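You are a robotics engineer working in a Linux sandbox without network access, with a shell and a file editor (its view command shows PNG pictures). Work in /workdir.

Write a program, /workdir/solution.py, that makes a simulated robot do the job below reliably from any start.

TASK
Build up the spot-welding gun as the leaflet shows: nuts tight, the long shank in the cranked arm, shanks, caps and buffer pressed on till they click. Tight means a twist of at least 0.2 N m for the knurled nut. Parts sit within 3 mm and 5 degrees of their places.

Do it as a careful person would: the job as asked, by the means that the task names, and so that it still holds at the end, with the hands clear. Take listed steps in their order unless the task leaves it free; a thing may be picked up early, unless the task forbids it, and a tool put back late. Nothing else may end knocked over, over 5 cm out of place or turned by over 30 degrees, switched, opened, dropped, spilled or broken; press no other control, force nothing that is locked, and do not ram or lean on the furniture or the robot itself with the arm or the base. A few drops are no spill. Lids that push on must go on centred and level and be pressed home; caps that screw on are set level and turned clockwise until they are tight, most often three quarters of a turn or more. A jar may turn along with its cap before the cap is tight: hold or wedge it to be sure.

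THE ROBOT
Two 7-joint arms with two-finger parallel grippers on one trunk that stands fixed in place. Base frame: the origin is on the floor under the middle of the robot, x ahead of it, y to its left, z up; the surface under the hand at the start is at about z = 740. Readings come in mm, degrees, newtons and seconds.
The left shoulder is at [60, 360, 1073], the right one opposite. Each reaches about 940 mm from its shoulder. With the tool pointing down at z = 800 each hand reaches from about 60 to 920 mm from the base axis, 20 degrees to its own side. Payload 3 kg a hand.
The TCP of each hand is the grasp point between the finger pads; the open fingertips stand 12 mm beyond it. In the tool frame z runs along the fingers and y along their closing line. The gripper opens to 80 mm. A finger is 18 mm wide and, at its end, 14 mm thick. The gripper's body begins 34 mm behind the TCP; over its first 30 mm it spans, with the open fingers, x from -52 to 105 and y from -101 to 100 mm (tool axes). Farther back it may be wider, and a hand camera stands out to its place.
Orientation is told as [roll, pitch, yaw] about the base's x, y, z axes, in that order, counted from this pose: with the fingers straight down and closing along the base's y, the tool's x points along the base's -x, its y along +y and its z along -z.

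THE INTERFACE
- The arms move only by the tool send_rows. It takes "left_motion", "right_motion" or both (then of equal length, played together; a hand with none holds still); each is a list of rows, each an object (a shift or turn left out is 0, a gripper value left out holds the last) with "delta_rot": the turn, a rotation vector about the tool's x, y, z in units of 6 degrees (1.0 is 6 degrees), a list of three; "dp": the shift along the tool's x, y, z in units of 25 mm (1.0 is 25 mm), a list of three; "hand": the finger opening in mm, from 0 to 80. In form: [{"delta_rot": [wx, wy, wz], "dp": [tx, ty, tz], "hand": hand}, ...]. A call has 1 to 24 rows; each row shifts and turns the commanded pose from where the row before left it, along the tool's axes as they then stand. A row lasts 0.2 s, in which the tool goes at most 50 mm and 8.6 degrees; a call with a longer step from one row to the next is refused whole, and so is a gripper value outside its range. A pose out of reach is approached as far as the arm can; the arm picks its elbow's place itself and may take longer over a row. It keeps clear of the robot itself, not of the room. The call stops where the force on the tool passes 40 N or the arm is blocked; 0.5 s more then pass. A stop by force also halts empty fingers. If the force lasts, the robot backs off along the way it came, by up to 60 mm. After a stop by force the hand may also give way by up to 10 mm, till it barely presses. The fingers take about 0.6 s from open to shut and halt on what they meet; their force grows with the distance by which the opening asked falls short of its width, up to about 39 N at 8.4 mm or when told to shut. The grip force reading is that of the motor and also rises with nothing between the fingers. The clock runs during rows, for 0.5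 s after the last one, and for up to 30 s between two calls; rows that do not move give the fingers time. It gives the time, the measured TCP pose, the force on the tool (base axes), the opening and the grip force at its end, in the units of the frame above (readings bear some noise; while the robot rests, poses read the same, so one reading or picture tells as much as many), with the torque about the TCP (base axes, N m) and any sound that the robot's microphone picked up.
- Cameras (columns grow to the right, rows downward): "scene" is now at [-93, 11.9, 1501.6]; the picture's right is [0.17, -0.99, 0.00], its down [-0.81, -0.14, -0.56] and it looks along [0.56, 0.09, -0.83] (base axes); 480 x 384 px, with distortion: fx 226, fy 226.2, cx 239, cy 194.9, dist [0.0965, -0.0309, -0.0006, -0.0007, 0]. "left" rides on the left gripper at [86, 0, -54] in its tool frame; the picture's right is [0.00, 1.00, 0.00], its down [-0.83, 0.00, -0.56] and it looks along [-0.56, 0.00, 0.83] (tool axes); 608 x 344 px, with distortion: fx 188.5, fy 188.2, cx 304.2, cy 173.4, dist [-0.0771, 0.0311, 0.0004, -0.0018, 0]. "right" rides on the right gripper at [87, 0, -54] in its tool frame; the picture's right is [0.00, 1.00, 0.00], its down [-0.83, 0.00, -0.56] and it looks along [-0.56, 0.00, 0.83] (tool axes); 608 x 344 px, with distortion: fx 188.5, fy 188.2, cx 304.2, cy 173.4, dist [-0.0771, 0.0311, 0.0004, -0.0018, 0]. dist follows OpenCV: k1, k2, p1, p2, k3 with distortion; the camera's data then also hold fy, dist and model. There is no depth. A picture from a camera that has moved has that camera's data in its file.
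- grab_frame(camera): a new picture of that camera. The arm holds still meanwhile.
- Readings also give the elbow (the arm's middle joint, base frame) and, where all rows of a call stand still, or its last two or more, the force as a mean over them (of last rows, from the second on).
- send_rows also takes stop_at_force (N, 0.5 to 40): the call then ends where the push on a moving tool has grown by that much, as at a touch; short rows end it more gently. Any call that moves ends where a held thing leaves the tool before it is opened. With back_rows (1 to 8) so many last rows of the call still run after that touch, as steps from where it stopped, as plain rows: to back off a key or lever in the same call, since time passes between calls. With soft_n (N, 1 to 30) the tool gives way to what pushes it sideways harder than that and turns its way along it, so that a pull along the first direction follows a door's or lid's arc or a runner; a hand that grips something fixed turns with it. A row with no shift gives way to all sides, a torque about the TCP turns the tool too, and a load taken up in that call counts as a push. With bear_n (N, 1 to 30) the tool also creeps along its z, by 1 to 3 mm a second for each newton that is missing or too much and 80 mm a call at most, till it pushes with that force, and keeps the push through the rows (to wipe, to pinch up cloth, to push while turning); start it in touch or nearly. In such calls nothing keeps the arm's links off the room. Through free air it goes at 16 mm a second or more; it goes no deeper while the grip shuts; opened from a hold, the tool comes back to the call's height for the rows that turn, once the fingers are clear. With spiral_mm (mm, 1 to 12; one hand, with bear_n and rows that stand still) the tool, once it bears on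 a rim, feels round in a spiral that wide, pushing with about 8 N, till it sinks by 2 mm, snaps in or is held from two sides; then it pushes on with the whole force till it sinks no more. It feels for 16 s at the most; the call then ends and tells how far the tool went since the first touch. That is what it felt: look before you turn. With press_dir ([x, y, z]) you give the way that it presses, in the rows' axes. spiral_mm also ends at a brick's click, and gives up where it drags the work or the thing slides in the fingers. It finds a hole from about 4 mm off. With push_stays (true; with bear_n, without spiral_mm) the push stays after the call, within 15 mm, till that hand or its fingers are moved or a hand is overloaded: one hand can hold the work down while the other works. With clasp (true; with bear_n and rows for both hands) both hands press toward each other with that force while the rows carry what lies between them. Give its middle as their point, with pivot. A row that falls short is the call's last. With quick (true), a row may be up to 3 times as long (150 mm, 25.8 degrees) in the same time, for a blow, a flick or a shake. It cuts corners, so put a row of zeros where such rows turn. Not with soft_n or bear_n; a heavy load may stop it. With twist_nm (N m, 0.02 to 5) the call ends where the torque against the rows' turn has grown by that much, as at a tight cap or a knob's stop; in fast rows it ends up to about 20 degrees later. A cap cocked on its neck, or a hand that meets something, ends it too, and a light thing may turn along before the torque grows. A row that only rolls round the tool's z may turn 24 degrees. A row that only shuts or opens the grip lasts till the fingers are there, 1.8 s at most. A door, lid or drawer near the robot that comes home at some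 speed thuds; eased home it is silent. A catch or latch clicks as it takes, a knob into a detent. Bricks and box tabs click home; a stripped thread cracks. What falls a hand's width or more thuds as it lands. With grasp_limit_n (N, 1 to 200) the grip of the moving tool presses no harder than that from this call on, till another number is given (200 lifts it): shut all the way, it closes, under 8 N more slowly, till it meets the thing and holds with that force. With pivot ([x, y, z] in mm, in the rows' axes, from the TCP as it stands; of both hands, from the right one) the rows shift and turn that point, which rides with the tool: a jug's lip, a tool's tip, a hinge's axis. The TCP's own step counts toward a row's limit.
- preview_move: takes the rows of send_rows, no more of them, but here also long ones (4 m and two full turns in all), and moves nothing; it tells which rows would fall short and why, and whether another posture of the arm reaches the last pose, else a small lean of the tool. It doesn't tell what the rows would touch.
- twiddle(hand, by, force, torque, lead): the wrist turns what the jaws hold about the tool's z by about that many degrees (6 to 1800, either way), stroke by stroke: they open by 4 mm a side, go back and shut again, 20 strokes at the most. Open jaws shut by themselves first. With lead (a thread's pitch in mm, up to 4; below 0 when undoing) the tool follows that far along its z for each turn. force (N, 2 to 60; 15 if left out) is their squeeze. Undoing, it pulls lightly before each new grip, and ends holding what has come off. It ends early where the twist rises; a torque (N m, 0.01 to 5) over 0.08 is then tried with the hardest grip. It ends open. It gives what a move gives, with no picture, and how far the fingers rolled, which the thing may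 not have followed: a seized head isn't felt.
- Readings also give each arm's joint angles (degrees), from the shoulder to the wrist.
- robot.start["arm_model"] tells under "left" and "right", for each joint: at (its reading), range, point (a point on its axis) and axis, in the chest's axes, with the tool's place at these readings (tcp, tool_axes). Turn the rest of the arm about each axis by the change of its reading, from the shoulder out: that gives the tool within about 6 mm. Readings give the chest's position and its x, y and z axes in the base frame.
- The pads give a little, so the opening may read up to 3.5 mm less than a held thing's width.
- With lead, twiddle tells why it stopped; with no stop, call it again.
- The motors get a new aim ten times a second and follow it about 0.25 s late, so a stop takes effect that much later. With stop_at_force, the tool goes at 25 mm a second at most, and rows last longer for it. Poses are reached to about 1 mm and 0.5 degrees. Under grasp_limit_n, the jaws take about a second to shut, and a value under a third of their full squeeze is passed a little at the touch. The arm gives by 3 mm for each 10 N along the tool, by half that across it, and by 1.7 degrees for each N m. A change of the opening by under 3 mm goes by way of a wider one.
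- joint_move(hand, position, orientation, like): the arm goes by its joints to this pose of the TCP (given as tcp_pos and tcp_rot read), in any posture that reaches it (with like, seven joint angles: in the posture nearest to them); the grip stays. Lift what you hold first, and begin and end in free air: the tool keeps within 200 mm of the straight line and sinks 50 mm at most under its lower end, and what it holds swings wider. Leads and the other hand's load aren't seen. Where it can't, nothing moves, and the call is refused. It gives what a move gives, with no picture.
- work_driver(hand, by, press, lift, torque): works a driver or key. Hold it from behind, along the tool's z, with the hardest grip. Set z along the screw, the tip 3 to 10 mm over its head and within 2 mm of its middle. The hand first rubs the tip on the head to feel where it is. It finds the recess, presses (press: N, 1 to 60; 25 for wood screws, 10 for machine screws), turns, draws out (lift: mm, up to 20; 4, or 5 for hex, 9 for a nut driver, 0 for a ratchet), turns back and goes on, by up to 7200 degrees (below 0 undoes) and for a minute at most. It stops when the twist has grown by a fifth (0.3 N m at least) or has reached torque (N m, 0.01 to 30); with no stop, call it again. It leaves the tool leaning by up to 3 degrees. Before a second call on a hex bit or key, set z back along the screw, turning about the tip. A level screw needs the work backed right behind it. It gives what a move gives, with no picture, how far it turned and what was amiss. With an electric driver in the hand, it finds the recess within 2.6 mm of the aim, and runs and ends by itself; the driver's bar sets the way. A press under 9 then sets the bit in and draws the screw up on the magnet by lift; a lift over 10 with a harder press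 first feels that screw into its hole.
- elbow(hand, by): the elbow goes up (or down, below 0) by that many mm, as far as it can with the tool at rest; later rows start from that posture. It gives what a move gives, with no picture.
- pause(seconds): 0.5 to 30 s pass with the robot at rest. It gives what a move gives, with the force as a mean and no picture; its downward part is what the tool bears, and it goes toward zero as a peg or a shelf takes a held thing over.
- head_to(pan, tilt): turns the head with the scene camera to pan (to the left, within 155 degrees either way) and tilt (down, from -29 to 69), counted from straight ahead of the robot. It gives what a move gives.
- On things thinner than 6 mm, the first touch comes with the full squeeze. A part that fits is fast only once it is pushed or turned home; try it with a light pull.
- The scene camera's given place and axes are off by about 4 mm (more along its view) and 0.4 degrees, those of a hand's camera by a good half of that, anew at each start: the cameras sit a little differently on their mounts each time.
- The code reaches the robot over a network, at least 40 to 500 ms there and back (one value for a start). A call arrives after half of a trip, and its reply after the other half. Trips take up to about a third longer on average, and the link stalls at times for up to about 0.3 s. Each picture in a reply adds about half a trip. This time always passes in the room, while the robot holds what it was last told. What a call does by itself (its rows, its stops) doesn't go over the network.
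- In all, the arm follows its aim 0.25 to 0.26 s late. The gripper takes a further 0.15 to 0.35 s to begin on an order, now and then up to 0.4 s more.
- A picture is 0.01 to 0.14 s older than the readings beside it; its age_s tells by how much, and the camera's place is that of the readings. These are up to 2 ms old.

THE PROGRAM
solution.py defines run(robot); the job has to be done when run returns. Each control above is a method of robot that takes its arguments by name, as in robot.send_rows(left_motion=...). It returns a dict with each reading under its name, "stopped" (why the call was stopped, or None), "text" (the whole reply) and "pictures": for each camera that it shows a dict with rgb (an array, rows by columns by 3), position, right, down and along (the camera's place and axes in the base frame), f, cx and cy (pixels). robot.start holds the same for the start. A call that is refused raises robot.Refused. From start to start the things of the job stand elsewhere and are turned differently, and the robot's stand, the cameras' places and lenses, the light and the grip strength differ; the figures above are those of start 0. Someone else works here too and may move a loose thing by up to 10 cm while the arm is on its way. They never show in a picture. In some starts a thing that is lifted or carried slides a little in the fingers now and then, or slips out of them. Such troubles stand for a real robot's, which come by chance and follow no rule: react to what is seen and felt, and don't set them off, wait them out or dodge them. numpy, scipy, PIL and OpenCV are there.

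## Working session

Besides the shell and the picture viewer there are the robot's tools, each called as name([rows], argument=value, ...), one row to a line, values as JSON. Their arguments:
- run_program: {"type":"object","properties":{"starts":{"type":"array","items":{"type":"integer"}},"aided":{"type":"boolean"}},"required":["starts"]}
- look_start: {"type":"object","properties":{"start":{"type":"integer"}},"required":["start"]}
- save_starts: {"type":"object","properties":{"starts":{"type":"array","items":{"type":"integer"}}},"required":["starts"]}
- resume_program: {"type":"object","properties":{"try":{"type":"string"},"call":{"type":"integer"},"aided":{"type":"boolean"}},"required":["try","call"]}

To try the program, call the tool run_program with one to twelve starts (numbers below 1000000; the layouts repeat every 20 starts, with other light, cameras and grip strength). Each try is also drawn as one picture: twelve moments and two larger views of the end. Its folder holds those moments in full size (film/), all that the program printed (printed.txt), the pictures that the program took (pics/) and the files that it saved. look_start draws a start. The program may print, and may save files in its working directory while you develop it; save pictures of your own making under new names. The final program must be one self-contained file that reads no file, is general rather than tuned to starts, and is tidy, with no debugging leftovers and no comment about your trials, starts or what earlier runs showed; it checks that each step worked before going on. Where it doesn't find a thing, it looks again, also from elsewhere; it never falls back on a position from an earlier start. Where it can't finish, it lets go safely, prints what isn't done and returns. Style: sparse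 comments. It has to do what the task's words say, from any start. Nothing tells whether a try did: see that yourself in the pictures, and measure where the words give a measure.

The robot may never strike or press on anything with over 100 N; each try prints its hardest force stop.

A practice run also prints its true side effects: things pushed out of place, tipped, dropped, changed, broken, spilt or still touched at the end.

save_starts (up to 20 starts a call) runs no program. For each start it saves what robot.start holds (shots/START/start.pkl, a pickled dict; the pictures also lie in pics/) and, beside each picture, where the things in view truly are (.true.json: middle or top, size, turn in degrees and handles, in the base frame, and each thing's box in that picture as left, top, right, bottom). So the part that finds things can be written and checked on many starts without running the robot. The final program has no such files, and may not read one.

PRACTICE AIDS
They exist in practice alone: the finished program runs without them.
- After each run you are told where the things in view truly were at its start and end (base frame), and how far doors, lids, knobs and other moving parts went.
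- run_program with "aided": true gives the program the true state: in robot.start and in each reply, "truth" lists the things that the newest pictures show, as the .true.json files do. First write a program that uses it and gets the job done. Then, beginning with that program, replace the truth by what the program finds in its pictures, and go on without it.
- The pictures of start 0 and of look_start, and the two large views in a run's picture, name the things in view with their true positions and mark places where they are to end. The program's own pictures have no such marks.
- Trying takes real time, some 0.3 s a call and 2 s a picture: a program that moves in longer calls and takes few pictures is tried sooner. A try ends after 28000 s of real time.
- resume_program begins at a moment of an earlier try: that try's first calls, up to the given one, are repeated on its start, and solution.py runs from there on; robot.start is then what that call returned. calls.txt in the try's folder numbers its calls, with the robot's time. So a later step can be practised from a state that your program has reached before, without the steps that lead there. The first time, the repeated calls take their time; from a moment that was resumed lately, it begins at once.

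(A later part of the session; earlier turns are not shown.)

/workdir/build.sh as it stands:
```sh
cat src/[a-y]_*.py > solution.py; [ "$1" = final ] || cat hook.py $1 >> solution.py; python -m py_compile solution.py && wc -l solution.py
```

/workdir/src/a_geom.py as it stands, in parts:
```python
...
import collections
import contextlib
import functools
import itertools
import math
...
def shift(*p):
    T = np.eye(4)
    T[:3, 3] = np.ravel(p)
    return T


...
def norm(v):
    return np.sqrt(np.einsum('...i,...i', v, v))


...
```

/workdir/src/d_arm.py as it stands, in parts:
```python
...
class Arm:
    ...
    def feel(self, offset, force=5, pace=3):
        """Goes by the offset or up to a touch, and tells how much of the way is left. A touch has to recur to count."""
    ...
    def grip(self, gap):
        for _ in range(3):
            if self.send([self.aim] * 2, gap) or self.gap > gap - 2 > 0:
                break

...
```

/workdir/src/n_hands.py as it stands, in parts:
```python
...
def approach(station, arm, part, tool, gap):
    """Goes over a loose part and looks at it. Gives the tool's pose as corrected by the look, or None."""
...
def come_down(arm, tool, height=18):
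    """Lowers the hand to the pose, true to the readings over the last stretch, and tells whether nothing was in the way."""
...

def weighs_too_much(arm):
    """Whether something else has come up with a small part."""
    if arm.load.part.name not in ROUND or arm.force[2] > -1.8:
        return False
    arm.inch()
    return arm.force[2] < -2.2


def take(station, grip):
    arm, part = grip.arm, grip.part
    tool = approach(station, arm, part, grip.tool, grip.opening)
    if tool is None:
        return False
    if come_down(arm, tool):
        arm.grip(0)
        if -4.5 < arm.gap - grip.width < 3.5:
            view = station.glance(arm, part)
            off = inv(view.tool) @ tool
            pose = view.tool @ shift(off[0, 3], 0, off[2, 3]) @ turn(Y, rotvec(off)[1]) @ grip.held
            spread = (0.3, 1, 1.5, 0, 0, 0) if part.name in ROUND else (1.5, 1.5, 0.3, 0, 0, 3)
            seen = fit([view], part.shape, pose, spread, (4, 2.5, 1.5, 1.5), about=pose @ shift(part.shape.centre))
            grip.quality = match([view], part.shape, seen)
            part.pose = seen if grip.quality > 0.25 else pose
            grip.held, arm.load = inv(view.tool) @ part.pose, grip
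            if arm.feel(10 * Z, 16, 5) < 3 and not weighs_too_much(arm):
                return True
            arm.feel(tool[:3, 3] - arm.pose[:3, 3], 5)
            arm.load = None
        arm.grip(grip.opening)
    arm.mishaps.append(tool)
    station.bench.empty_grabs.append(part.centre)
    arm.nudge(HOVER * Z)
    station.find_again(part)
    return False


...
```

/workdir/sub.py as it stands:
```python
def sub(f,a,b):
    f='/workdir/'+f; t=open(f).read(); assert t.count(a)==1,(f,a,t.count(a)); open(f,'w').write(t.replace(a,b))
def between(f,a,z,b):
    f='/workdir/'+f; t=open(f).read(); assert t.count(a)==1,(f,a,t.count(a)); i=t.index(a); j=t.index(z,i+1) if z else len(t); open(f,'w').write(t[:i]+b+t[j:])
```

```bash
cd /workdir; cat src/p_fit.py
```

```text
# ---------------------------------------------------------------- fitting the parts

PITCH = 1.25
THREAD = 7.6
RUN_IN = 9
PINCH_FORCES = (6, 9, 12, 15, 18)
DROOP = 0.02


def bring(station, arm, step):
    """Carries the held part to just before its seat. Gives its pose when seated and how far over that to let go."""
    grip, bench = arm.load, station.bench
    for _ in range(3):
        target = bench.seat(step)
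        around = bench.obstacles(target[:3, 3], 330, grip.part)
        _, pose, drop = least(best_way_in(grip, target, around), (99, *best_way_in(grip, target, around, 2)[1:]))
        if pose is None:
            break
        spin, entry = inv(target) @ pose, shift(0, 0, step.gates[0] + RUN_IN)
        planned = pose @ entry @ inv(grip.held)
        aside = 14 * across(heading((arm.pose @ grip.held - pose)[:3, 3])) * (step.fixing == 'screw')
        if not station.travel(arm, shift(aside + 15 * Z) @ planned):
            break
        view = arm.look()
        grip.part.pose = view.tool @ grip.held
        station.register([view], step.host)
        if check_hold(station, view, grip) < 0.45 and step.name not in ROUND or step.name == 'shunt' and grip.quality < 0.5:
            arm.mishaps.append(pose @ inv(grip.held))
            break
        pose = bench.seat(step) @ spin
        before = pose @ entry @ inv(grip.held)
        if norm(rotvec(inv(planned) @ before)) < 4:
            arm.line(shift(aside + 12 * Z) @ before)
            if arm.feel(-12 * Z) > 2 or aside.any() and arm.feel(-aside, pace=5) > 2:
                break
            arm.settle(before, 0.7, grip.held[:3, 3], pose[:3, 2])
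            return pose, drop
    return None, 0


def next_spot(centre, misses):
    """The likeliest place of a hole that was expected at the centre."""
    spots = centre + level_grid(-3.5, 3.5, -3.5, 3.5, 0, 0.5)[..., :2].reshape(-1, 2)
    odds = np.exp(-0.5 * (norm(spots - centre) / 1.6) ** 2)
    for miss in misses:
        odds *= 1 - 0.9 * np.exp(-(norm(spots - miss) / 1.1) ** 4)
    return spots[odds.argmax()]


def swings_away(step):
    return step.name in ELECTRODE and step.host == 'cranked arm'


def push_on(arm, step, pose, drop, firmness, lift):
    """Slides the held part onto its seat in short steps. It gives way sideways, and tries other spots where it sticks."""
    axes, held, heard = pose[:3, :3], arm.load.held, len(arm.sounds)
    home = THREAD if step.fixing == 'screw' else drop
    # A long part tips in the fingers when it is forced.
    gentle, leeway = firmness * np.clip(170 / SHAPES[step.name].radius, 1.7, 5), 6
    if swings_away(step):
        gentle, leeway = 3, 14
    gates, misses, pressed, landed = [home, *step.gates], [], 0, 0
    centre = spot = lift * axes[2, :2]
    arm.tare()
    for _ in range(160):
        place, force = (inv(pose) @ arm.pose @ held)[:3, 3], (arm.force - arm.rest) @ axes
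        height, push, clicked = place[2], force[2], 'snap' in arm.sounds[heard:]
        ahead = min([max(height - gate - 3, 0) for gate in gates if height > gate - 3] + [6])
        pressed = pressed + push / (10 if ahead else gentle) if push > (10 if ahead else gentle) else 0
        perched = step.fixing == 'shake' and height < step.gates[-1] + 3 and len(misses) > 1
        if arm.lost_load or clicked or perched or height < (home + 0.7 if drop else home - leeway) or len(misses) > 8:
            break
        if misses and height < gates[-1] - 4:
            centre, misses = spot, []
        if height < step.gates[-1] - 3:
            if step.name in ELECTRODE:
                landed = landed + push / 3 if push > 2.4 + 0.3 * norm(force[:2]) else 0
            if landed > 1.7 or push > (3.5 if height < home + 2.5 and step.fixing != 'click' else 11):
                break
        elif pressed > 2:
            misses.append(place[:2])
            gates.append(height)
            spot = next_spot(centre, misses)
            arm.inch(axes @ (0, 0, 2.5 + push / 3.3), axes @ (*np.clip(spot - place[:2], -1.8, 1.8), 0))
            continue
        if norm(force[:2]) > 1.6:
            spot = place[:2] + 0.18 * force[:2]
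        pace = 0 if landed else 0.9 if push > gentle or step.name in ELECTRODE and height < 4 else max(ahead, 1.3)
        arm.inch(axes @ (*np.clip(0.55 * (spot - place[:2]), -1.5, 1.5), -pace))
    if arm.lost_load or not (clicked or perched or home - leeway < height < min(home + leeway - 1.5, step.gates[-1] - 3)):
        return False
    arm.ease(2 if step.fixing == 'click' else 4)
    return True


def lies_true(station, arm, step, pose):
    """Looks, before letting go, whether a long part has tipped, or the cranked arm has only been pushed aside."""
    grip = arm.load
    if swings_away(step) and station.clicks < 1:
        view = arm.look()
        grip.part.pose = view.tool @ grip.held
        station.register([view], step.host)
        return (inv(station.bench.seat(step)) @ grip.part.pose)[2, 3] < step.gates[0] - 2.2
    if step.name not in HEAVY:
        return True
    share = check_hold(station, arm.look(), grip)
    off = inv(pose) @ grip.part.pose
    return off[2, 3] < 4 and angle_between(off[:3, 2], Z) < 5 and (share > 0.88 or step.name != 'shunt')


def best_hand(station, tools, width, slack, without=None):
    """The arm, pose and opening that suit best of the given (cost, pose) pairs."""
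    around = station.bench.obstacles(tools[0][1][:3, 3], 300, without)
    options = []
    for cost, tool in tools:
        room, opening = room_cost(around, BENCH_LEVEL, tool, width, slack)
        options += [(cost + room + effort(arm, tool) + arm.awkwardness(tool) + arm.parked, arm, tool, opening) for arm in station.arms]
    return (cheapest(options) + [(np.inf, None, None, None)])[0][1:]


def press_down(station, part, force):
    """Presses on the top of an upright part with a shut fingertip."""
    top = apply(part.pose, (0, 0, part.shape.points[:, 2].max()))
    tools = [(0, tool_pose(top + 8 * Z, yaw) @ shift(0, -7, -12)) for yaw in range(0, 360, 30)]
    arm, tool, _ = best_hand(station, tools, 0, (0,))
    if arm and station.travel(arm, shift(0, 0, 30) @ tool, 0):
        if come_down(arm, tool):
            arm.tare()
            arm.press(-16 * Z, force)
        arm.nudge(30 * Z)


def lift_tip(arm, seat, back, height):
    """Rolls the pinching hand about the socket's back, so that the other finger lifts what it presses on."""
    arm.send([turned_about(arm.aim, apply(seat, back * Z), np.cross(seat[:3, 2], Z), np.degrees(height / arm.gap))] * 3)


def pinch(station, part, step):
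    """Squeezes a shank or cap home against the back of its socket, so that the gun's arm bears no load.
    Tells whether the part was there."""
    bench = station.bench
    back = (inv(step.seat) @ SOCKETS[step.host])[2, 3] - 8.7
    width = part.shape.points[:, 2].max() - back - 0.7
    opening = min(width + 13, 80)

    def tools():
        seat = bench.seat(step)
        middle = apply(seat, (0, 0, back + width / 2 + 0.8))
        return [((pitch / 28) ** 2, tool_pose(middle, heading(seat[:3, 2]) + side, pitch) @ shift(0, 0, -6))
                for side in (90, -90) for pitch in PITCHES[:7]]

    arm, tool, _ = best_hand(station, tools(), opening, (0,), part)
    if arm is None or not station.travel(arm, shift(0, 0, 35) @ tool, opening):
        return False
    station.register([arm.look()], step.host)
    tool, seat = min((T for _, T in tools()), key=lambda T: apart(T, tool)), bench.seat(step)
    there = come_down(arm, tool, 20)
    if there:
        arm.tare()
        heard = len(arm.sounds)
        arm.squeeze(4, width + 0.4)
        arm.ease(1.5)
        if part.name == 'cap' and not arm.sounds[heard:]:
            lift_tip(arm, seat, back, DROOP * width)
        for force in PINCH_FORCES:
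            if there and not arm.sounds[heard:]:
                arm.squeeze(force)
                there = arm.gap > width - 4
        arm.release(opening)
        arm.line(tool)
    arm.nudge(35 * Z)
    return there


def rock(arm, seat):
    """Tips the held shank to and fro in its socket till it clicks."""
    heard, level = len(arm.sounds), np.cross(seat[:3, 2], Z)
    for up, aside in np.diff([(0, 0), (2, 0), (4, 0), (3, 2), (3, -2), (6, 0), (1, -2), (1, 2), (-2, 0), (0, 0)], axis=0):
        if not arm.sounds[heard:]:
            arm.send([turned_about(arm.aim, apply(seat, 8 * Z), up * level + aside * Z)] * 2)


def reseat(station, shank):
    """A shank that has popped loose sags in its socket. Draws it out a little and pushes it home; one that resists is left."""
    seat, long = station.bench.seat(MOUNTING[shank.name]), shank.name == 'long shank'
    axis, point = seat[:3, 2], apply(seat, (0, 0, 29 if long else 26.5))
    tools = [((pitch / 28) ** 2, tool_pose(point, heading(axis) + half, pitch) @ shift(0, 0, -8))
             for half in (0, 180) for pitch in PITCHES[:7]]
    arm, tool, opening = best_hand(station, tools, 16, (12,), shank)
    if arm and station.travel(arm, shift(0, 0, 30) @ tool, opening):
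        if come_down(arm, tool):
            clicks = station.clicks
            arm.tare()
            arm.squeeze(4)
            arm.ease(1.5)
            arm.squeeze(15)
            # The cranked arm comes along by its play.
            fast = station.clicks > clicks or arm.press((9 if long else 4.5) * axis, 3.5)
            if not fast or station.clicks < clicks:
                clicks = station.clicks
                arm.press(-(22 if long else 14) * axis, 5)
                if station.clicks == clicks:
                    rock(arm, seat)
            arm.ease()
            arm.release(opening)
        arm.nudge(30 * Z)


def click_home(station, part, step):
    """Presses till this step has brought one more click than pops; a cap may knock a shank loose."""
    if step.name not in ELECTRODE:
        for _ in range(3):
            if station.clicks < 1:
                press_down(station, part, 14)
        return station.clicks > 0
    shanks = sorted((p for p in station.bench.parts if 'shank' in p.name and (p.step or p is part)),
                    key=lambda p: norm(p.centre - part.centre))
    for attempt in range(10):
        if attempt and station.clicks < 1:
            reseat(station, shanks[-1 if attempt in (5, 8) and 'pop' in station.sounds else 0])
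        if station.clicks < 1 and not pinch(station, part, step):
            return False
    return station.clicks > 0


def hub_seat(station, view):
    """Measures the cranked arm and the gun in the same picture, and gives the arm's seat there."""
    bench = station.bench
    crank = bench.fitted('cranked arm')
    view.expect(bench.things(crank))
    poses = [fit([view], crank.shape, crank.pose @ turn(Z, a), (2, 2, 0, 0, 0, 3), (7, 5, 3, 2, 1.5), about=crank.pose)
             for a in (0, -2.5, 2.5)]
    crank.pose = max(poses, key=lambda T: match([view], crank.shape, T))
    gun = fit([view.expect(bench.things()[1:])], GUN, bench.gun, (1, 1, 0, 0, 0, 0), (3, 2, 1.5, 1.5))
    return gun @ MOUNTING[crank.name].seat


def shake_in(station, bush):
    """The bush stands on the rim of the cranked arm's hole. Centres that arm and stirs it till the bush drops in."""
    bench = station.bench
    crank, home = bench.fitted('cranked arm'), bench.seat(MOUNTING[bush.name])

    def tools():
        return [(cost + abs(s - 40) / 8, tool_pose(apply(crank.pose, s * across(151) + 17 * Z), heading(crank.pose[:3, 0]) + yaw))
                for s in (40, 44, 36) for cost, yaw in ((0, 151), (1, -29))]

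    arm, tool, opening = best_hand(station, tools(), 33, (9, 6), crank)
    if arm is None or not station.travel(arm, shift(0, 0, 35) @ tool, opening):
        return
    hub_seat(station, arm.look())
    if come_down(arm, min((T for _, T in tools()), key=lambda T: apart(T, tool))):
        arm.tare()
        arm.grip(0)
        view = arm.look()
        seat = hub_seat(station, view)
        held = inv(view.tool) @ crank.pose
        middle = seat @ inv(held)
        for radius in (1.3, 2.1, 2.9, 3.6):
            arm.send([shift(radius * across(angle)) @ middle for angle in range(0, 540, 30)] + [middle], stop_at_force=12)
            arm.ease(2.5)
            bush.pose = height_seen([station.glance(arm, bush)], bush.shape, home, 20)[1]
            if gone_by(bush, home) < 8:
                break
        crank.pose = seat
        arm.grip(opening)
    arm.nudge(35 * Z)


def swing_crank(station, point, within):
    """Brings a point of the cranked arm to its place, by gently shutting the fingers on the arm's rod where that belongs."""
    bench = station.bench
    crank, place = bench.fitted('cranked arm'), apply(bench.gun, (*point, 0))
    for attempt in range(4):
        station.register(station.look_round(apply(crank.pose, (-70, 35, 20)), 170, (40 * attempt,)), crank.name)
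        pivot = crank.pose[:3, 3]
        angle = wrap(heading(place - pivot) - heading(apply(crank.pose, (*point, 0)) - pivot))
        if abs(angle) < within:
            return
        goal = turned_about(crank.pose, pivot, Z, np.clip(angle, -6, 6))
        tools = [(0, tool_pose(apply(goal, (-148, 36, 18)), heading(goal[:3, 0]) + yaw)) for yaw in (0, 180)]
        arm, tool, opening = best_hand(station, tools, 16, (12 + 5.2 * min(abs(angle), 6),), crank)
        if arm and station.travel(arm, shift(0, 0, 30) @ tool, opening):
            if come_down(arm, tool):
                arm.squeeze(4)
                arm.squeeze(4)
                arm.release(opening)
                bench.move_host(crank, goal)
            arm.nudge(30 * Z)


def inspect(station, views, part, step, seat):
    """Checks that the part is on its seat; if not, it counts as loose again."""
    quality, pose = height_seen(views, part.shape, seat, step.gates[0])
    if gone_by(part, pose) > 2.5 or quality < 0.35:
        more = station.look_round(apply(seat, part.shape.centre), 130, (60, -60))
        views += [view.expect(station.bench.things(part)) for view in more]
        quality, pose = height_seen(views, part.shape, seat, step.gates[0])
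    if quality < 0.25:
        station.find_again(part)
    elif gone_by(part, pose) < 2.8:
        return True
    part.pose = pose
    return False


def widest_sweep(arm, around, top):
    """The tool's place for turning a nut with this top, and the yaws between which the open fingers have room."""
    yaws = arm.polar(shift(top))[1] - 45 * arm.side + np.arange(-140, 141, 5)
    best = None, [0]
    for bite in (9, 6.5, 4.5, 3.5):
        place = top + (12 - bite) * Z
        free = [around.clearance(hand_bulk(34), tool_pose(place, yaw)) > 1.3 and arm.strain(tool_pose(place, yaw)) < 1 for yaw in yaws]
        sweep = max(([yaws[i] for i in group] for ok, group in itertools.groupby(range(len(yaws)), free.__getitem__) if ok),
                    key=len, default=[])
        if len(sweep) > 1.5 * len(best[1]):
            best = place, sweep
    return best[0], best[1][-1], best[1][0]


def roll_to(arm, yaw, pace=23, **options):
    start, angle = arm.aim, arm.polar(arm.aim)[2] - yaw
    count = int(abs(angle) / pace) + 1
    return arm.send([start @ turn(Z, angle * (i + 1) / count) for i in range(count)], **options)


def tighten(station, nut, step):
    """Runs the nut down its stud stroke by stroke, and pulls it up with the full grip. Gives the arm that did it."""
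    bench = station.bench

    def top(turned):
        return apply(bench.seat(step), (0, 0, 14.6 + max(THREAD - turned / 360 * PITCH, 0)))

    around = bench.obstacles(top(0), 300, nut)
    arm = min(station.arms, key=lambda a: effort(a, tool_pose(top(2000), a.polar(shift(top(0)))[1])) + a.parked / 2)
    turned, twist_wanted = 360 / PITCH * np.clip(THREAD - (nut.pose - bench.seat(step))[2, 3], 0, THREAD), 0.28
    there = stiff = tight = False
    for _ in range(40):
        place, start, end = widest_sweep(arm, around, top(turned + 280))
        if place is None:
            break
        if there and end - 3 < arm.polar(arm.aim)[2] < start + 3 and roll_to(arm, start):
            arm.line(tool_pose(place + Z, start))
        else:
            if not station.travel(arm, tool_pose(place + 22 * Z, start), 34):
                break
            if step.host != 'gun':
                station.register([arm.look()], step.host)
            place[:2], there = top(0)[:2], True
            arm.feel(place + Z - arm.aim[:3, 3])
            arm.settle(tool_pose(place + Z, start), 0.6)
        arm.send([arm.aim, shift(-Z) @ arm.aim], 0 if stiff else 19)
        if abs(arm.gap - 24.3) > 2.7:
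            break
        if stiff:
            tight, stiff = not roll_to(arm, max(end, start - 46), 2, twist_nm=twist_wanted), False
            twist_wanted = max(twist_wanted - 0.035, 0.21)
        else:
            stiff = not roll_to(arm, end, twist_nm=0.15)
            twist_wanted = twist_wanted if stiff else 0.28
        turned += start - arm.polar(arm.pose)[2]
        arm.send([arm.aim], 34)
        if tight:
            break
    arm.grip(34)
    arm.nudge(35 * Z)
    return arm if tight else None


def make_fast(station, arm, part, step):
    """Tightens, presses or shakes down a part that is on its seat, and checks it."""
    fast = True
    if step.fixing == 'click':
        part.pose = station.bench.seat(step)
        fast = click_home(station, part, step)
    elif step.fixing == 'screw':
        fast = arm = tighten(station, part, step)
    elif step.fixing == 'shake' and (part.pose - station.bench.seat(step))[2, 3] > (5 if arm else 2.8):
        shake_in(station, part)
        arm = None
    if not fast:
        station.find_again(part)
        return False
    part.pose = station.bench.seat(step)
    if step.fixing == 'click' or inspect(station, [station.glance(arm, part)] if arm else [], part, step, part.pose):
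        part.step = step
    return part.step is step


def fit_part(station, arm, step):
    grip = arm.load
    for firmness in (1,) if step.name in ('large bush', 'shunt') else (1, 2):
        pose, drop = bring(station, arm, step)
        if pose is None:
            break
        lift = next(station.lifts) if swings_away(step) else 0
        if not push_on(arm, step, pose, drop, firmness, lift) or not lies_true(station, arm, step, pose):
            arm.mishaps.append(pose @ inv(grip.held))
            if arm.lost_load:
                break
            way_out = max(step.gates[0] + RUN_IN - (inv(pose) @ arm.pose @ grip.held)[2, 3], 1)
            if arm.feel(way_out * pose[:3, 2], 14) < RUN_IN:
                continue
        let_go(arm)
        return make_fast(station, arm, grip.part, step)
    if still_held(station, arm):
        set_down(station, arm, station.bench.seat(step))
    return False


def on_seat(part, step, seat):
    """Whether a loose part has come to lie on its seat, or so near that it only has to be made fast."""
    *aside, height = apply(inv(seat), part.centre) - part.shape.centre
    slack = {None: 2.8, 'screw': THREAD + 3, 'click': step.gates[0] - 2, 'shake': step.gates[-1] + 4}[step.fixing]
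    facing = (inv(seat) @ part.pose).diagonal()
    return np.hypot(*aside) < 3 and -3 < height < slack and facing[2] > 0.99 and (part.name in ROUND or abs(facing[0]) > 0.997)


def clear_ground(station, step):
    """Moves away the loose parts that would come to lie under the part of this step."""
    bench = station.bench
    coming, target = [(SHAPES[step.name], bench.seat(step))], bench.gun @ shift(0, 0, 100)
    for _ in range(5):
        under = [part for part in bench.loose() if part.name != step.name and bench.headroom(part, coming) < 4]
        _, grip = least((np.inf, None), *(plan_relay(bench, station.arms, p, grips(bench, station.arms, p), target) for p in under))
        if grip is None:
            break
        if take(station, grip):
            set_down(station, grip.arm, target)


def build(station, step):
    bench, stuck, tried = station.bench, 0, False
    bench.step, station.lifts = step, itertools.cycle((0, -1.3, 1.3))
    station.sounds.clear()
    if step.name in HEAVY:
        clear_ground(station, step)
    for attempt in range(16):
        if step.name in ('small bush', 'pin'):
            swing_crank(station, LINK, 0.9)
        elif tried and swings_away(step):
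            swing_crank(station, CRANK_END, 1.5)
        if not bench.loose(step.name):
            station.search(step.name, bench.tray[:3, 3])
        target, parts = bench.seat(step), bench.loose(step.name)
        if not parts:
            raise Unfinished(f'the {step.name} is nowhere to be seen')
        there = [part for part in parts if on_seat(part, step, target)]
        if there and attempt % 4 < 3:
            if make_fast(station, None, there[0], step):
                return
            continue
        cost, action = choose(bench, station.arms, [part for part in parts if part.strayed], target)
        if cost == np.inf:
            cost, action = choose(bench, station.arms, [part for part in parts if not part.strayed], target)
        if cost == np.inf:
            stuck += 1
            if stuck > 2:
                raise Unfinished(f'the hands cannot get at the {step.name}')
            station.find_again(parts[0])
        elif action[0] == 'drag':
            drag(station, *action[1:])
        elif action[0] == 'relay':
            if take(station, action[1]):
                set_down(station, action[1].arm, target)
        else:
            tried = True
            if take(station, action[1]) and fit_part(station, action[1].arm, step):
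                return
    raise Unfinished(f'the {step.name} would not go on')


def true_up(station):
    """Pressing the electrodes in swings the cranked arm aside, which tips and lifts the link pin."""
    bench = station.bench
    pin = bench.fitted('pin')
    seat = bench.seat(MOUNTING['cranked arm']) @ pin.step.seat
    for within in (0.38, 0.25, 0.25, 0.25):
        swing_crank(station, CRANK_END, within)
        views = [view.expect(bench.things(pin)) for view in station.look_round(pin.centre, 130, (0, 60))]
        pin.pose = fit(views, pin.shape, height_seen(views, pin.shape, seat, 12)[1], (2, 2, 1.5, 0, 0, 0))
        *aside, height = (pin.pose - seat)[:3, 3]
        if np.hypot(*aside) < 1.7 and height < 2.5:
            return
        press_down(station, pin, 8)
    raise Unfinished('the link pin does not sit straight')


def run(robot):
    station, to_do = Station(robot), list(STEPS)
    try:
        station.survey()
        while to_do:
            build(station, to_do[0])
            to_do.pop(0)
        true_up(station)
    except (Unfinished, robot.Refused) as trouble:
        print(f'Stopped: {trouble}. Not fitted: {", ".join(step.name for step in to_do) or "nothing"}.')
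    for arm in station.arms:
        if arm.load:
            arm.feel((BENCH_LEVEL - arm.pose[2, 3]) * Z, 3)
            let_go(arm)
        station.park(arm)
```

```bash
cd /workdir; cat mc.py; cat dev.py; cat fake.py | head -150; cat src/m_job.py
```

```text
"parts fallen on the gun, offline: python mc.py SEED COUNT [see]"
from fake import *
import fake
def settle(b,p,T,rng):
    sol=[(s,S) for sh,S in b.things(p) for s in sh.solids if norm(apply(S,s.centre)-T[:3,3])<s.radius+p.shape.radius+170]
    own=np.vstack([p.shape.points,p.shape.P[::2]]); oth=np.vstack([apply(S,np.vstack([s.points,Solid(s.points,spacing=3).edges[:,:3]])) for s,S in sol])
    faces=[s.planes@inv(S) for s,S in sol]; cs=np.array([apply(S,s.centre) for s,S in sol]); rs=np.array([s.radius for s,S in sol])
    def free(T):
        P=apply(T,own); c=apply(T,p.shape.centre)
        if P[:,2].min()<740: return False
        for k in np.flatnonzero(norm(cs-c)<rs+p.shape.radius):
            if (faces[k][:,:3]@P.T+faces[k][:,3:]).max(0).min()<-0.1: return False
        Q=oth[norm(oth-c)<p.shape.radius]
        return not len(Q) or p.shape.distance(apply(inv(T),Q)).min()>-0.1
    for st in (4,1,0.25):
        while free(shift(0,0,-st)@T): T=shift(0,0,-st)@T
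    for i in range(2500):
        a=10**rng.uniform(-1,0.3); d=rng.normal(size=3)*a; d[2]=-abs(d[2])*0.5-0.25*norm(d[:2])
        U=shift(d)@turned_about(T,apply(T,p.shape.centre),rng.normal(size=3)*(1,1,.4),a*70/p.shape.radius)
        if free(U): T=U
    return T
def case(seed):
    rng=np.random.default_rng(seed); s=int(rng.integers(20)); k=int(rng.integers(20)); r=Fake(s,{}); b=r.b; arms=fake_arms(s)
    for st in STEPS[:k]:
        p=b.loose(st.name)[0]; p.pose=b.seat(st); p.step=st
    st=STEPS[k]; p=b.loose(st.name)[0]; target=b.seat(st); c=apply(target,p.shape.centre); way=unit((p.centre-c)*(1,1,0))
    c=c+way*rng.uniform(0,150)+rng.normal(size=3)*(15,15,0); c[2]=880
    R=turn(rng.normal(size=3),90 if rng.random()<.5 else 6) if p.name in ROUND else turn(rng.normal(size=3),6)
    T=shift(c)@R@turn(Z,rng.normal()*20)@shift(-target[:3,3])@target@shift(-p.shape.centre); p.pose=settle(b,p,T,rng); b.step=st
    return r,b,arms,k,p,target
if __name__=='__main__':
    for seed in range(int(sys.argv[1]),int(sys.argv[1])+int(sys.argv[2])):
        r,b,arms,k,p,target=case(seed); t=time.time(); o=[]; head='%d %d %s g%s t%d'%(seed,k,p.name,apply(inv(b.gun),p.centre).round().astype(int).tolist(),angle_between(p.pose[:3,2],Z))
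        if 'see' in sys.argv:
            st=Station(r); st.bench=Bench(b.gun,b.tray,b.leaflet); st.bench.outline=b.outline; st.bench.step=b.step
            for q in b.parts:
                if q is not p: x=Part(q.name,q.pose); x.step=q.step; st.bench.parts.append(x)
            for a in st.arms: a.balance=np.array(COL['bench'],float)
            old=list(st.bench.parts); pt=np.r_[p.centre[:2]+(20,-15),775]; st.review(st.look_round(pt,170,(0,75,-75)),pt,130,0.5); f=[q for q in st.bench.parts if q not in old]
            print(head,'NOT SEEN' if not f else 'off %.1f %.0f'%(norm(f[0].centre-p.centre),angle_between(f[0].pose[:3,2],p.pose[:3,2])),'%.0fs'%(time.time()-t),flush=True); continue
        for tries in range(4):
            c,a=choose(b,arms,[p],target)
            if c==np.inf: o.append('**FAIL**'); break
            if a[0]=='fit': o.append(f'fit {c:.1f} {desc(a[1])}'); break
            if a[0]=='relay': o.append(f'relay {c:.1f} {desc(a[1])}'); break
            p.pose=settle(b,p,shift(a[4]-2.5*(not a[5])*unit(a[4])+Z)@p.pose,np.random.default_rng(0)); o.append(f'drag {c:.1f} {norm(a[4]):.0f} {a[5]}')
        else: o.append('**LOOP**')
        print(head,' | '.join(o),'%.0fs'%(time.time()-t),flush=True)
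import glob as _g,pickle,json,sys,time
for _f in sorted(_g.glob('/workdir/src/[a-y]_*.py')): exec(compile(open(_f).read(),_f,'exec'))
from tl import load,save,sheet,zoom,gam,pk,grid
np.set_printoptions(precision=2,suppress=True,linewidth=170)
def overlay(view,items,s=4,box=None,others=(),g=0.7,pad=14):
    pts=[]
    for shape,T in items:
        idx=seen_edges(view,shape,T,others,5000); pts.append(view.project(apply(T,shape.P[idx])))
    allp=np.vstack(pts)
    if box is None:
        if not len(allp): return np.zeros((10,10,3),np.uint8)
        box=np.r_[np.maximum(allp.min(0)-pad,0),np.minimum(allp.max(0)+pad,view.size)].astype(int)
    im=gam(zoom(np.clip(view.img,0,255).astype(np.uint8),s,list(box)),g)
    for k,uv in enumerate(pts):
        for p in (uv-box[:2]+.5)*s-.5: cv2.circle(im,(int(p[0]*8),int(p[1]*8)),8,[(0,255,0),(0,255,255),(255,0,255),(255,255,0)][k%4],-1,cv2.LINE_AA,3)
    return im
def lastrun(): return sorted(_g.glob('/workdir/runs/0*'))[-1].split('/')[-1]
def kept(run,i):
    tag,d,gap,items=pk(run,i); v=View.__new__(View); v.__dict__.update(d); v.img=v.img.astype(np.float32)
    v.masks=[(hand_shape(round(gap)+1),v.tool)]; return tag,v,items
def show(run,ids=None,cols=4,s=3,box=(224,130,384,290),name='v/a.png'):
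    ids=ids or range(1,1+len(_g.glob(f'/workdir/runs/{run}/p[0-9]*.pkl'))); ims=[];lab=[]
    for i in ids:
        tag,v,items=kept(run,i); ims.append(overlay(v,[(SHAPES[n],T) for n,T in items],s,np.array(box))); lab.append(f'{i} {tag}')
    sheet(ims,cols,name,lab)
class FakeArm:
    def __init__(s,n): s.name=n; s.mount=np.eye(4); s.bias=np.zeros(3); s.balance=None
def rec(run,i,raw=False):
    d=pickle.load(open(f'/workdir/runs/{run}/p{i:03d}.pkl','rb')); pic=dict(d['pic']); pic['rgb']=cv2.imdecode(pic['rgb'],1)
    pic['position']=np.array(pic['position'])+d['bias']
    v=View(pic,d['mount']); v.tool=d['tool']; v.gap=d['gap']; v.masks=[(hand_shape(round(d['gap'])+1),v.tool)]; v.hand=d['arm']; v.balance=d['balance']; v.number=i
    return v
def npics(run): return len(_g.glob(f'/workdir/runs/{run}/p[0-9]*.pkl'))
def restore(run,i):
    "the bench as the program knew it at picture i (0: after the survey)"
    d=pickle.load(open(f'/workdir/runs/{run}/survey.pkl','rb')) if not i else pickle.load(open(f'/workdir/runs/{run}/p{i:03d}.pkl','rb'))['bench']
    b=Bench(d['gun'],d['tray'],d['leaflet']); b.outline=Solid(d['outline'],edges=False); b.parts=[]; b.load=d.get('load')
    for n,T,_,f in d['parts']:
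        p=Part(n,T); b.parts.append(p)
        if f: p.step=min((s for s in STEPS if s.name==n),key=lambda s:norm((b.gun@({'gun':np.eye(4),'straight arm':STEPS[0].seat,'cranked arm':STEPS[6].seat}[s.host])@s.seat-T)[:3,3]))
    return b
def shots(run,ids,s=3,cols=4,box=None,name='v/a.png',g=0.7,size=(160,140),plain=False):
    "crops with the poses that the program fitted"
    I=pickle.load(open(f'/workdir/runs/{run}/items.pkl','rb')); ims=[]
    for i in ids:
        v=rec(run,i); it=I.get(i,[])[-2:]
        if it: v.T=it[-1][2]
        c=v.project(apply(it[-1][1],SHAPES[it[-1][0]].centre)) if it else v.size/2
        lo=np.clip(c-np.array(size)/2,0,v.size-size).astype(int); bx=np.array(box) if box else np.r_[lo,lo+size]
        ims.append(overlay(v,[(SHAPES[n],T) for n,T,_ in it],s,bx,g=g) if it and not plain else gam(zoom(np.clip(v.img,0,255).astype(np.uint8),s,list(bx)),g))
    sheet(ims,cols,name,[str(i) for i in ids])
"a crude stand-in for the robot, to try the program's logic offline: python fake.py START [fault=step ...]"
from dry import *
import os
COL={'bench':(61,70,80),'steel':(120,120,120),'white':(215,215,215),'silver':(165,165,165),'grey':(105,105,105),'black':(30,30,30),'copper':(149,100,74),'brass':(139,120,66),'red':(136,50,50),'green':(55,90,56),None:(45,45,45)}
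BOR={'nut':[(0,0,4.9)],'washer':[(0,0,6.8)],'sleeve':[(0,0,6.6)],'large bush':[(0,0,6.4)],'small bush':[(0,0,4.5)],'side plate':[(-32,0,6.5),(32,0,6.5)],'cranked arm':[(0,0,9.6),(8,62,6.5)],'shunt':[(0,0,4.8),(-97.7,85.9,4.8)],'clamp plate':[(-22,0,3.8),(0,0,5),(22,0,3.8)],'straight arm':[(-22,0,3.8),(0,0,5),(22,0,3.8)]}
BOR={id(SHAPES[k]):v for k,v in BOR.items()}
class Fake:
    class Refused(Exception): pass
    def __init__(s,k,faults):
        s.b,_=bench_for(k); s.start=pickle.load(open(f'/workdir/shots/{k}/start.pkl','rb')); s.state={a:b for a,b in s.start.items() if a!='pictures'}
        s.T={a.name:a.pose for a in fake_arms(k)}; s.C=dict(s.T); s.F={h:0*Z for h in s.T}; s.clicked=False; s.held={}; s.faults=faults; s.turned=0; s.k=0; s.rays={}; s.cam={}; s.rng=np.random.default_rng(k)
        for n in s.T:
            v=View(s.start['pictures'][n]); s.cam[n]=inv(s.T[n])@v.T
    def seat(s): return s.b.seat(STEPS[s.k])
    def over(s,P):
        if s.k>19: return None
        l=(inv(s.seat())@P)[:3,3]
        return l[2] if norm(l[:2])<3 and -12<l[2]<STEPS[s.k].gates[0]+1 else None
    def contact(s,h,T,o):
        "the way out of a contact, in mm"
        p,H=s.held.get(h,(None,None)); st=STEPS[min(s.k,19)]
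        if p:
            z=s.over(T@H)
            if z is not None and 'twist_nm' not in o:
                lim=THREAD-s.turned/288 if st.fixing=='screw' else 1.5 if st.fixing=='click' and not s.clicked else 0
                if st.fixing=='click' and not s.clicked and (lim-z)*3.3>(10 if st.name=='cap' else 5): s.clicked=True; s.heard='snap'; lim=0
                return max(lim-z,0)*s.seat()[:3,2]
            return max(0,739.8-apply(T@H,p.shape.points)[:,2].min())*Z
        if s.state[h+'_finger_gap']<5:
            for q in s.b.loose():
                d=hand_bulk(0).clearance(part_bulk(q.name),inv(T)@q.pose) if norm(q.centre-T[:3,3])<90 else 9
                if d<0 and apply(T,(0,0,12))[2]>q.centre[2]+0.3*(q.centre[2]-q.floor): s.on=q; return -d*Z
            for q in s.b.parts:
                if q.step and q.step.fixing=='click':
                    L=apply(inv(q.pose)@T,level_grid(-9,9,0,14,12,1).reshape(-1,3).tolist()+level_grid(-9,9,0,14,6,1).reshape(-1,3).tolist()); top=q.shape.points[:,2].max(); L=L[(norm(L[:,:2])<4)&(L[:,2]>top-7)]
                    if len(L) and L[:,2].min()<top: return (top-L[:,2].min())*q.pose[:3,2]
        return 0*Z
    def joint_move(s,hand,position,orientation,like):
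        s.T[hand]=s.C[hand]=tool_pose(position,orientation[2]); return s.send_rows(**{hand+'_motion':[{'dp':[0,0,0],'delta_rot':[0,0,0]}]})
    def drop(s,p,d=(0,0,0)):
        t=angle_between(p.pose[:3,2],Z); r=min(RESTS.get(p.name,(0,)),key=lambda r:abs(r-t))
        if p.name in ROUND: p.pose=shift(p.centre*(1,1,0)+(0,0,740)+d)@standing(p.name,(r,heading(p.pose[:3,2])+90))
        else: p.pose=at(*(p.pose[:3,3]+d),heading(p.pose[:3,0]))
        p.pose=on_bench(p.shape,p.pose,max(s.b.levels_under(p.centre,p)))
    def fault(s,n):
        if s.faults.get(n)==s.k: s.faults.pop(n); print('FAULT',n); return True
    def send_rows(s,left_motion=None,right_motion=None,**o):
        h='left' if left_motion else 'right'; rows=left_motion or right_motion; stop=heard=None; assert 0<len(rows)<25
        for r in rows:
            d,w=25*np.array(r['dp']),6*np.array(r['delta_rot'])
            if norm(d)>50 or norm(w)>(24 if norm(w[:2])<1e-3 and norm(d)<1e-3 else 8.6): raise s.Refused(f'row {d} {w}')
        s.heard=None; F0=norm(s.F[h])
        for r in rows:
            d,w=25*np.array(r['dp']),6*np.array(r['delta_rot']); A=s.C[h]; B=A@shift(d)@turn(w); n=int(norm(d))+1; s.state['clock']+=0.2
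            for i in range(n):
                s.on=None; s.C[h]=between(A,B,(i+1)/n); out=s.contact(h,s.C[h],o); T=shift(out)@s.C[h]; s.F[h]=3.3*out; p,H=s.held.get(h,(None,None))
                if norm(s.F[h])-F0>o.get('stop_at_force',40): stop='touch'
                if p and norm(d)+norm(w)>0.01:
                    if 'twist_nm' in o:
                        if s.turned>2150+(25 if o['twist_nm']>.2 else 0): stop='twist'; s.turned+=1000*(o['twist_nm']>.2); break
                        s.turned+=w[2]/n
                    p.pose=T@H
                    if T[2,3]>800 and norm(p.centre[:2]-apply(s.b.gun,(0,-20,0))[:2])>210 and norm(d[:2])>5:
                        if s.fault('drop'): s.drop(p,(-15,10,0)); del s.held[h]; s.state[h+'_finger_gap']=0; stop='left'; s.T[h]=T; break
                    if T[2,3]>800 and norm(d[:2])>5 and s.fault('slide'): s.held[h]=p,shift(0,0,4)@H
                elif not p and s.state[h+'_finger_gap']<5:
                    if s.on and out[2]>0.5: s.on.pose=shift((T-s.T[h])[:3,3]*(1,1,0))@s.on.pose
                    elif not s.on:
                        for q in s.b.loose():
                            if norm(q.centre-T[:3,3])<50 and hand_bulk(0).clearance(part_bulk(q.name),inv(T)@q.pose)<0: q.pose=shift((T-s.T[h])[:3,3]*(1,1,0))@q.pose
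                s.T[h]=T
                if stop: break
            if stop: break
            if 'hand' in r:
                g=r['hand']; p,H=s.held.get(h,(None,None)); T=s.T[h]
                if p and g>s.state[h+'_finger_gap']+1:
                    del s.held[h]; z=s.over(p.pose); st=STEPS[s.k]
                    if z is None: s.drop(p)
                    elif st.fixing=='screw' and s.turned<3000: p.pose=s.seat()@shift(0,0,THREAD-s.turned/288)
                    else:
                        p.pose=s.seat(); p.step=st; s.k+=1; s.turned=0; p.loosely=st.fixing=='click' and not s.clicked; s.clicked=False
                        if s.fault('move'):
                            for q in s.b.loose(STEPS[s.k].name)[:1]: q.pose=shift(-75,-30,0)@q.pose; q.pose=on_bench(q.shape,q.pose,748) if q.floor>742 else q.pose
                if h not in s.held:
                    g0=s.state[h+'_finger_gap']; s.state[h+'_finger_gap']=g
                    for q in s.b.parts[::-1]:
                        if q.step and q.name in ELECTRODE and abs(T[:3,1]@q.pose[:3,2])>.9 and norm(q.centre-T[:3,3])<45 and g<40<g0:
                            last=max((x for x in s.b.parts if x.step and x.step.host==q.step.host),key=lambda x:[y is x.step for y in STEPS].index(True))
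                            s.state[h+'_finger_gap']=[46,59,60.2,73.2][[y is last.step for y in STEPS].index(True)-16]
                            if last.loosely and o.get('grasp_limit_n',200)>=9: last.loosely=False; s.heard='snap'
                            break
                    for q in s.b.loose():
                        for pt,_,wd,_,_ in HOLDS[q.name]:
                            l=apply(inv(T)@q.pose,pt)
                            if h not in s.held and g<wd<g0 and abs(l[0])<4 and abs(l[1])<4 and -2<l[2]<13:
                                q.pose=shift(-l[1]*T[:3,1]*(1,1,0))@q.pose; s.held[h]=q,inv(T)@q.pose; s.state[h+'_finger_gap']=wd-0.8
        T=s.T[h]; s.state['clock']=round(s.state['clock']+0.8,1); s.state[h+'_tcp_pos']=T[:3,3].round(1).tolist()
        s.state[h+'_tcp_rot']=Rotation.from_matrix(T[:3,:3]@DOWN[:3,:3].T).as_euler('xyz',True).round(2).tolist()
        if stop: s.T[h]=shift(s.state[h+'_tcp_pos']); s.T[h][:3,:3]=Rotation.from_euler('xyz',s.state[h+'_tcp_rot'],degrees=True).as_matrix()@DOWN[:3,:3]
        if stop: s.C[h]=s.T[h]; s.F[h]=0*Z
        sh=np.array([60,360*(1 if h=='left' else -1),1073]); s.state[h+'_elbow']=((sh+apply(T,-207*Z))/2+200*Z).tolist()
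        s.state[h+'_force']=s.F[h].round(1).tolist()
        return {**s.state,'stopped':stop,'heard':s.heard}
    def elbow(s,**k): return {**s.state,'stopped':None}
    def grab_frame(s,camera):
        pic=dict(s.start['pictures'][camera]); v=View(pic); things=s.b.things()
        if camera!='scene':
            v.T=s.T[camera]@s.cam[camera]; things=things+[(hand_shape(round(s.state[camera+'_finger_gap'])+1),s.T[camera])]
            pic.update(position=v.T[:3,3].tolist(),right=v.T[:3,0],down=v.T[:3,1],along=v.T[:3,2])
        if camera not in s.rays: s.rays[camera]=lens_rays(tuple(2*v.size),tuple(2*v.f),tuple(2*v.c+0.5),tuple(v.dist))
        rays=s.rays[camera]; W=rays@v.T[:3,:3].T; depth=(740-v.eye[2])/np.minimum(W[:,2],-.01); P=v.eye+W*depth[:,None]
        lo,hi=s.b.outline.points.min(0),s.b.outline.points.max(0); img=np.where(((P>lo)&(P<hi)).all(1)[:,None],np.array(COL['bench'],'f4'),np.float32(50))
        for shape,T in things:
            S=inv(T)@v.T; c=apply(inv(S),shape.centre); near=np.flatnonzero(rays@c>np.sqrt(max(c@c-shape.radius**2,0))-1e3*(norm(c)<shape.radius)); R=rays[near]@S[:3,:3].T
            for so in shape.solids:
                e=so.entry(S[:3,3],R); k=np.flatnonzero(e<depth[near]); Q=S[:3,3]+R[k]*e[k,None]
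                N=so.planes[(so.planes[:,:3]@Q.T+so.planes[:,3:]).argmax(0),:3]; sh=0.75+0.25*(N@T[:3,:3].T@(0.3,0.4,1))
                for x,y,r in BOR.get(id(shape),[]): sh[(norm(Q[:,:2]-(x,y))<r)&(abs(N[:,2])>.9)]*=0.5
                depth[near[k]]=e[k]; img[near[k]]=sh[:,None]*COL['white' if shape is LEAFLET else so.paint]
        pic['rgb']=img.reshape(v.size[1],v.size[0],3).astype(np.uint8)
        return {'pictures':{camera:pic}}
if __name__=='__main__':
    k=int(sys.argv[1]); r=Fake(k,{a.split('=')[0]:int(a.split('=')[1]) for a in sys.argv[2:]}); d=f'runs/f{k}'; os.system(f'rm -rf {d}'); os.makedirs(d); os.chdir(d)
    ns={}; exec(compile(''.join(open(f).read() for f in sorted(glob.glob('/workdir/src/[a-y]_*.py'))+['/workdir/hook.py']),'/workdir/solution.py','exec'),ns); ns['run'](r); print('fitted',r.k)


# ---------------------------------------------------------------- getting about and keeping track

# Points of the gun frame to look at: x, y, z, the camera's distance and its swing round the point.
CALIBRATION_LOOKS = {
    'left': [(-20, -40, 35, 250, 0), (-20, -60, 35, 165, 60), (20, -20, 35, 190, -65), (-60, 0, 35, 175, 170)],
    'right': [(120, -40, 35, 250, 0), (60, -70, 35, 170, -55), (180, 0, 35, 200, 70), (300, 0, 35, 170, -170)],
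}
SURVEY_LOOKS = {
    'left': [(-230, 90, 0, 230, 0), (-450, 80, 0, 240, 0), (-470, -150, 0, 240, 0), (-250, -150, 0, 230, 0), (-40, -210, 0, 230, 0)],
    'right': [(240, 150, 0, 220, 0), (450, 130, 0, 230, 0), (480, -80, 0, 230, 0), (330, -60, 0, 190, 0), (430, -270, 0, 230, 0),
              (260, -230, 0, 220, 0), (100, -190, 0, 220, 0)],
}


class Unfinished(Exception):
    pass


class Station:
    """The two arms, and what they have seen of the bench."""

    def __init__(self, robot):
        self.robot, self.sounds = robot, []
        self.arms = [Arm(robot, name, self.sounds) for name in ('left', 'right')]
        self.bench = self.lifts = None
        self.sides = itertools.cycle((0, 30, -30))

    @property
    def clicks(self):
        return self.sounds.count('snap') - self.sounds.count('pop')

    def park(self, arm):
        goal = tool_pose((310, 540 * arm.side, 1040), -10 * arm.side)
        if not arm.parked:
            arm.parked = self.go(arm, goal) if self.bench else arm.send(eased(arm.arc(arm.aim, goal), 42))

    def travel(self, arm, goal, gap=None):
        """Takes the arm to the goal, with the other out of the way. Without a gap the fingers stay as they are."""
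        self.park(self.arms[arm is self.arms[0]])
        arm.parked = False
        return self.go(arm, goal, gap)

    def go(self, arm, goal, gap=None):
        for failed in (False, True):
            rise, onward = route(self.bench, arm, goal, max(arm.gap, gap or 0))
            if not arm.send(rise):
                break
            if arm.elbow_sag > 65 and not arm.lost_load:
                arm.raise_elbow()
            if failed or abs(arm.joints[2]) > 80 or abs(arm.joints[4]) > 100:
                self.unwind(arm)
                onward = sum(route(self.bench, arm, goal, max(arm.gap, gap or 0)), [])
            if not arm.lost_load and arm.send(onward, gap):
                return apart(arm.aim, goal) < 3 or arm.line(goal)
            if arm.lost_load:
                return False
        arm.mishaps.append(goal)
        return False

    def unwind(self, arm):
        """Takes the arm high up and, by its joints, into its usual posture."""
        arm.line(at_height(arm.aim, 1120))
        if arm.pose[2, 3] > 1060 and not arm.lost_load:
            with contextlib.suppress(self.robot.Refused):
                arm.call('joint_move', position=[340, 540 * arm.side, 1120], orientation=[0, 0, -10 * arm.side],
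                         like=[-33 * arm.side, -35, 0, 145, 0, 70, -43 * arm.side])
            arm.raise_elbow()

    def look_at(self, arm, point, distance, swing=0):
        pose = vantage(self.bench, arm, point, distance, swing)[1]
        return [arm.look()] if pose is not None and self.travel(arm, pose, 80) else []

    def tour(self, arm, looks, extra_swing=0):
        return [view for *point, distance, swing in looks
                for view in self.look_at(arm, apply(self.bench.gun, point), distance, swing + extra_swing)]

    def look_round(self, point, distance, swings):
        def cost(arm):
            return vantage(self.bench, arm, point, distance)[0] + arm.parked / 2 + norm(point - arm.shoulder) / 300

        for arm in sorted(self.arms, key=cost):
            views = [view for swing in swings for view in self.look_at(arm, point, distance, swing)]
            if views:
                break
        return views

    def survey(self):
        for arm in self.arms:
            self.park(arm)
        scene = View(self.robot.grab_frame(camera='scene')['pictures']['scene'])
        scene.balance = bench_colour([scene])
        self.bench = Bench(*find_fixtures([scene]))
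        bench, views = self.bench, []
        for arm in self.arms[::-1]:
            own = self.tour(arm, CALIBRATION_LOOKS[arm.name] + SURVEY_LOOKS[arm.name])
            arm.balance = bench_colour(own)
            for view in own:
                view.balance = arm.balance
            if not views:
                bench.gun, bench.tray = closer_pose(own, GUN_PROBES, bench.gun), closer_pose(own, TRAY_PROBES, bench.tray)
            _, gun, tray = calibrate(own, bench.gun, bench.tray)
            arm.mount, gun, tray = calibrate(own, best_of_neighbours(own[:4], GUN, gun), tray, (4, 3, 2, 1.5, 1.5))
            if views:
                arm.rebase(bench.gun[:3, 3] - gun[:3, 3], own)
            else:
                bench.gun, bench.tray = gun, tray
            views += own
        bench.leaflet = fit(views, LEAFLET, closer_pose(views, LEAFLET_PROBES, bench.leaflet), (9, 9, 0, 0, 0, 3), (8, 5, 3, 2),
                            [(GUN, bench.gun)])
        bench.outline = bench_outline(views)
        bench.parts = identify(bench, views, KIT, bench.gun[:3, 3], 800)

    def missing(self):
        return list((collections.Counter(KIT) - collections.Counter(p.name for p in self.bench.parts)).elements())

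    def review(self, views, centre, reach, sure):
        """Forgets the loose parts that are no longer where they were, and looks for all that are missing."""
        bench = self.bench
        loose, bench.parts = bench.loose(), [p for p in bench.parts if p.step]
        for view in views:
            view.expect(bench.things())
        for part in loose:
            near = [v for v in nearest_views(views, part.centre, 3) if norm(v.eye - part.centre) < 280]
            if len(near) < 2 or refined(near, part.name, part.pose, 3)[1] > 0.3:
                bench.parts.append(part)
        if self.missing():
            for part in identify(bench, views, self.missing(), centre, reach, True, sure):
                part.just_found = part.strayed = True
                bench.parts.append(part)

    def search(self, name, point):
        """Looks for a missing part round the point, then ever wider."""
        count, side = self.missing().count(name), next(self.sides)
        views = self.look_round(point, 170, (side, side + 75, side - 75))
        for host in self.bench.parts:
            if host.step and host.name == 'cranked arm' and norm(host.centre - point) < 200:
                self.register(views, host.name)
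        self.review(views, point, 130, 0.5)
        if self.missing().count(name) == count:
            for angle in range(0, 360, 72):
                views += self.look_round(point + 110 * across(angle + side), 190, (angle / 2 - 72,))
            self.review(views, point, 240, 0.5)
        for swing in (0, 70):
            if self.missing().count(name) == count:
                for arm in self.arms:
                    views += self.tour(arm, SURVEY_LOOKS[arm.name] + CALIBRATION_LOOKS[arm.name][1:], swing)
                self.review(views, self.bench.gun[:3, 3], 800, 0)

    def find_again(self, part):
        self.bench.parts.remove(part)
        self.search(part.name, np.r_[part.centre[:2], min(part.centre[2], BENCH_LEVEL + 35)])

    def glance(self, arm, without=None):
        return arm.look().expect(self.bench.things(without))

    def register(self, views, name):
        """Measures how the fitted arm of that name lies now."""
        if name != 'gun':
            host = self.bench.fitted(name)
            for view in views:
                view.expect(self.bench.things(host))
            poses = [fit(views, host.shape, host.pose @ turn(Z, a), (0.5, 0.3, 0, 0, 0, 1.7), (7, 5, 3, 2, 1.5), about=host.pose)
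                     for a in (0, -1.7, 1.7, -3.4, 3.4)]
            pose = max(poses, key=lambda T: match(views, host.shape, T))
            if edge_score(views, host.shape, pose)[1] > 100:
                self.bench.move_host(host, pose)
```

```bash
cd /workdir; export OMP_NUM_THREADS=1 PYTHONPATH=.:$PYTHONPATH; cat > e1.py <<'E'
from sub import sub
sub('src/a_geom.py','import contextlib\n','import contextlib\nimport copy\n')
sub('src/n_hands.py','''def weighs_too_much(arm):''','''def sidestep(arm, offset, force=5):
    """Goes by the offset, if that leads aside, and tells whether nothing was in the way."""
    return norm(offset[:2]) < 5 or arm.feel(offset, force) < 3


def weighs_too_much(arm):''')
sub('src/n_hands.py','''    tool = approach(station, arm, part, grip.tool, grip.opening)
    if tool is None:
        return False
    if come_down(arm, tool):
        arm.grip(0)''','''    entry = approach(station, arm, part, shift(grip.run_up) @ grip.tool, grip.opening)
    if entry is None:
        return False
    tool = shift(-grip.run_up) @ entry
    if come_down(arm, entry) and sidestep(arm, -grip.run_up):
        arm.grip(0)''')
sub('src/n_hands.py','''            if arm.feel(10 * Z, 16, 5) < 3 and not weighs_too_much(arm):''','''            if sidestep(arm, grip.run_up + 2 * Z, 10) and arm.feel(10 * Z, 16, 5) < 3 and not weighs_too_much(arm):''')
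sub('src/n_hands.py','''    station.bench.empty_grabs.append(part.centre)
''','''    station.bench.empty_grabs.append(part.centre)
    sidestep(arm, (entry - arm.aim)[:3, 3] * (1, 1, 0))
''')
E
python e1.py; sh build.sh; (timeout 560 python mc.py 1000 100 > mc0b.txt 2>&1 &) ; timeout 560 python mc.py 1100 100 > mc1b.txt 2>&1; wc -l mc0b.txt mc1b.txt; grep -c FAIL mc0b.txt mc1b.txt
```

```text
2832 solution.py
  100 mc0b.txt
  100 mc1b.txt
  200 total
mc0b.txt:25
mc1b.txt:15
```

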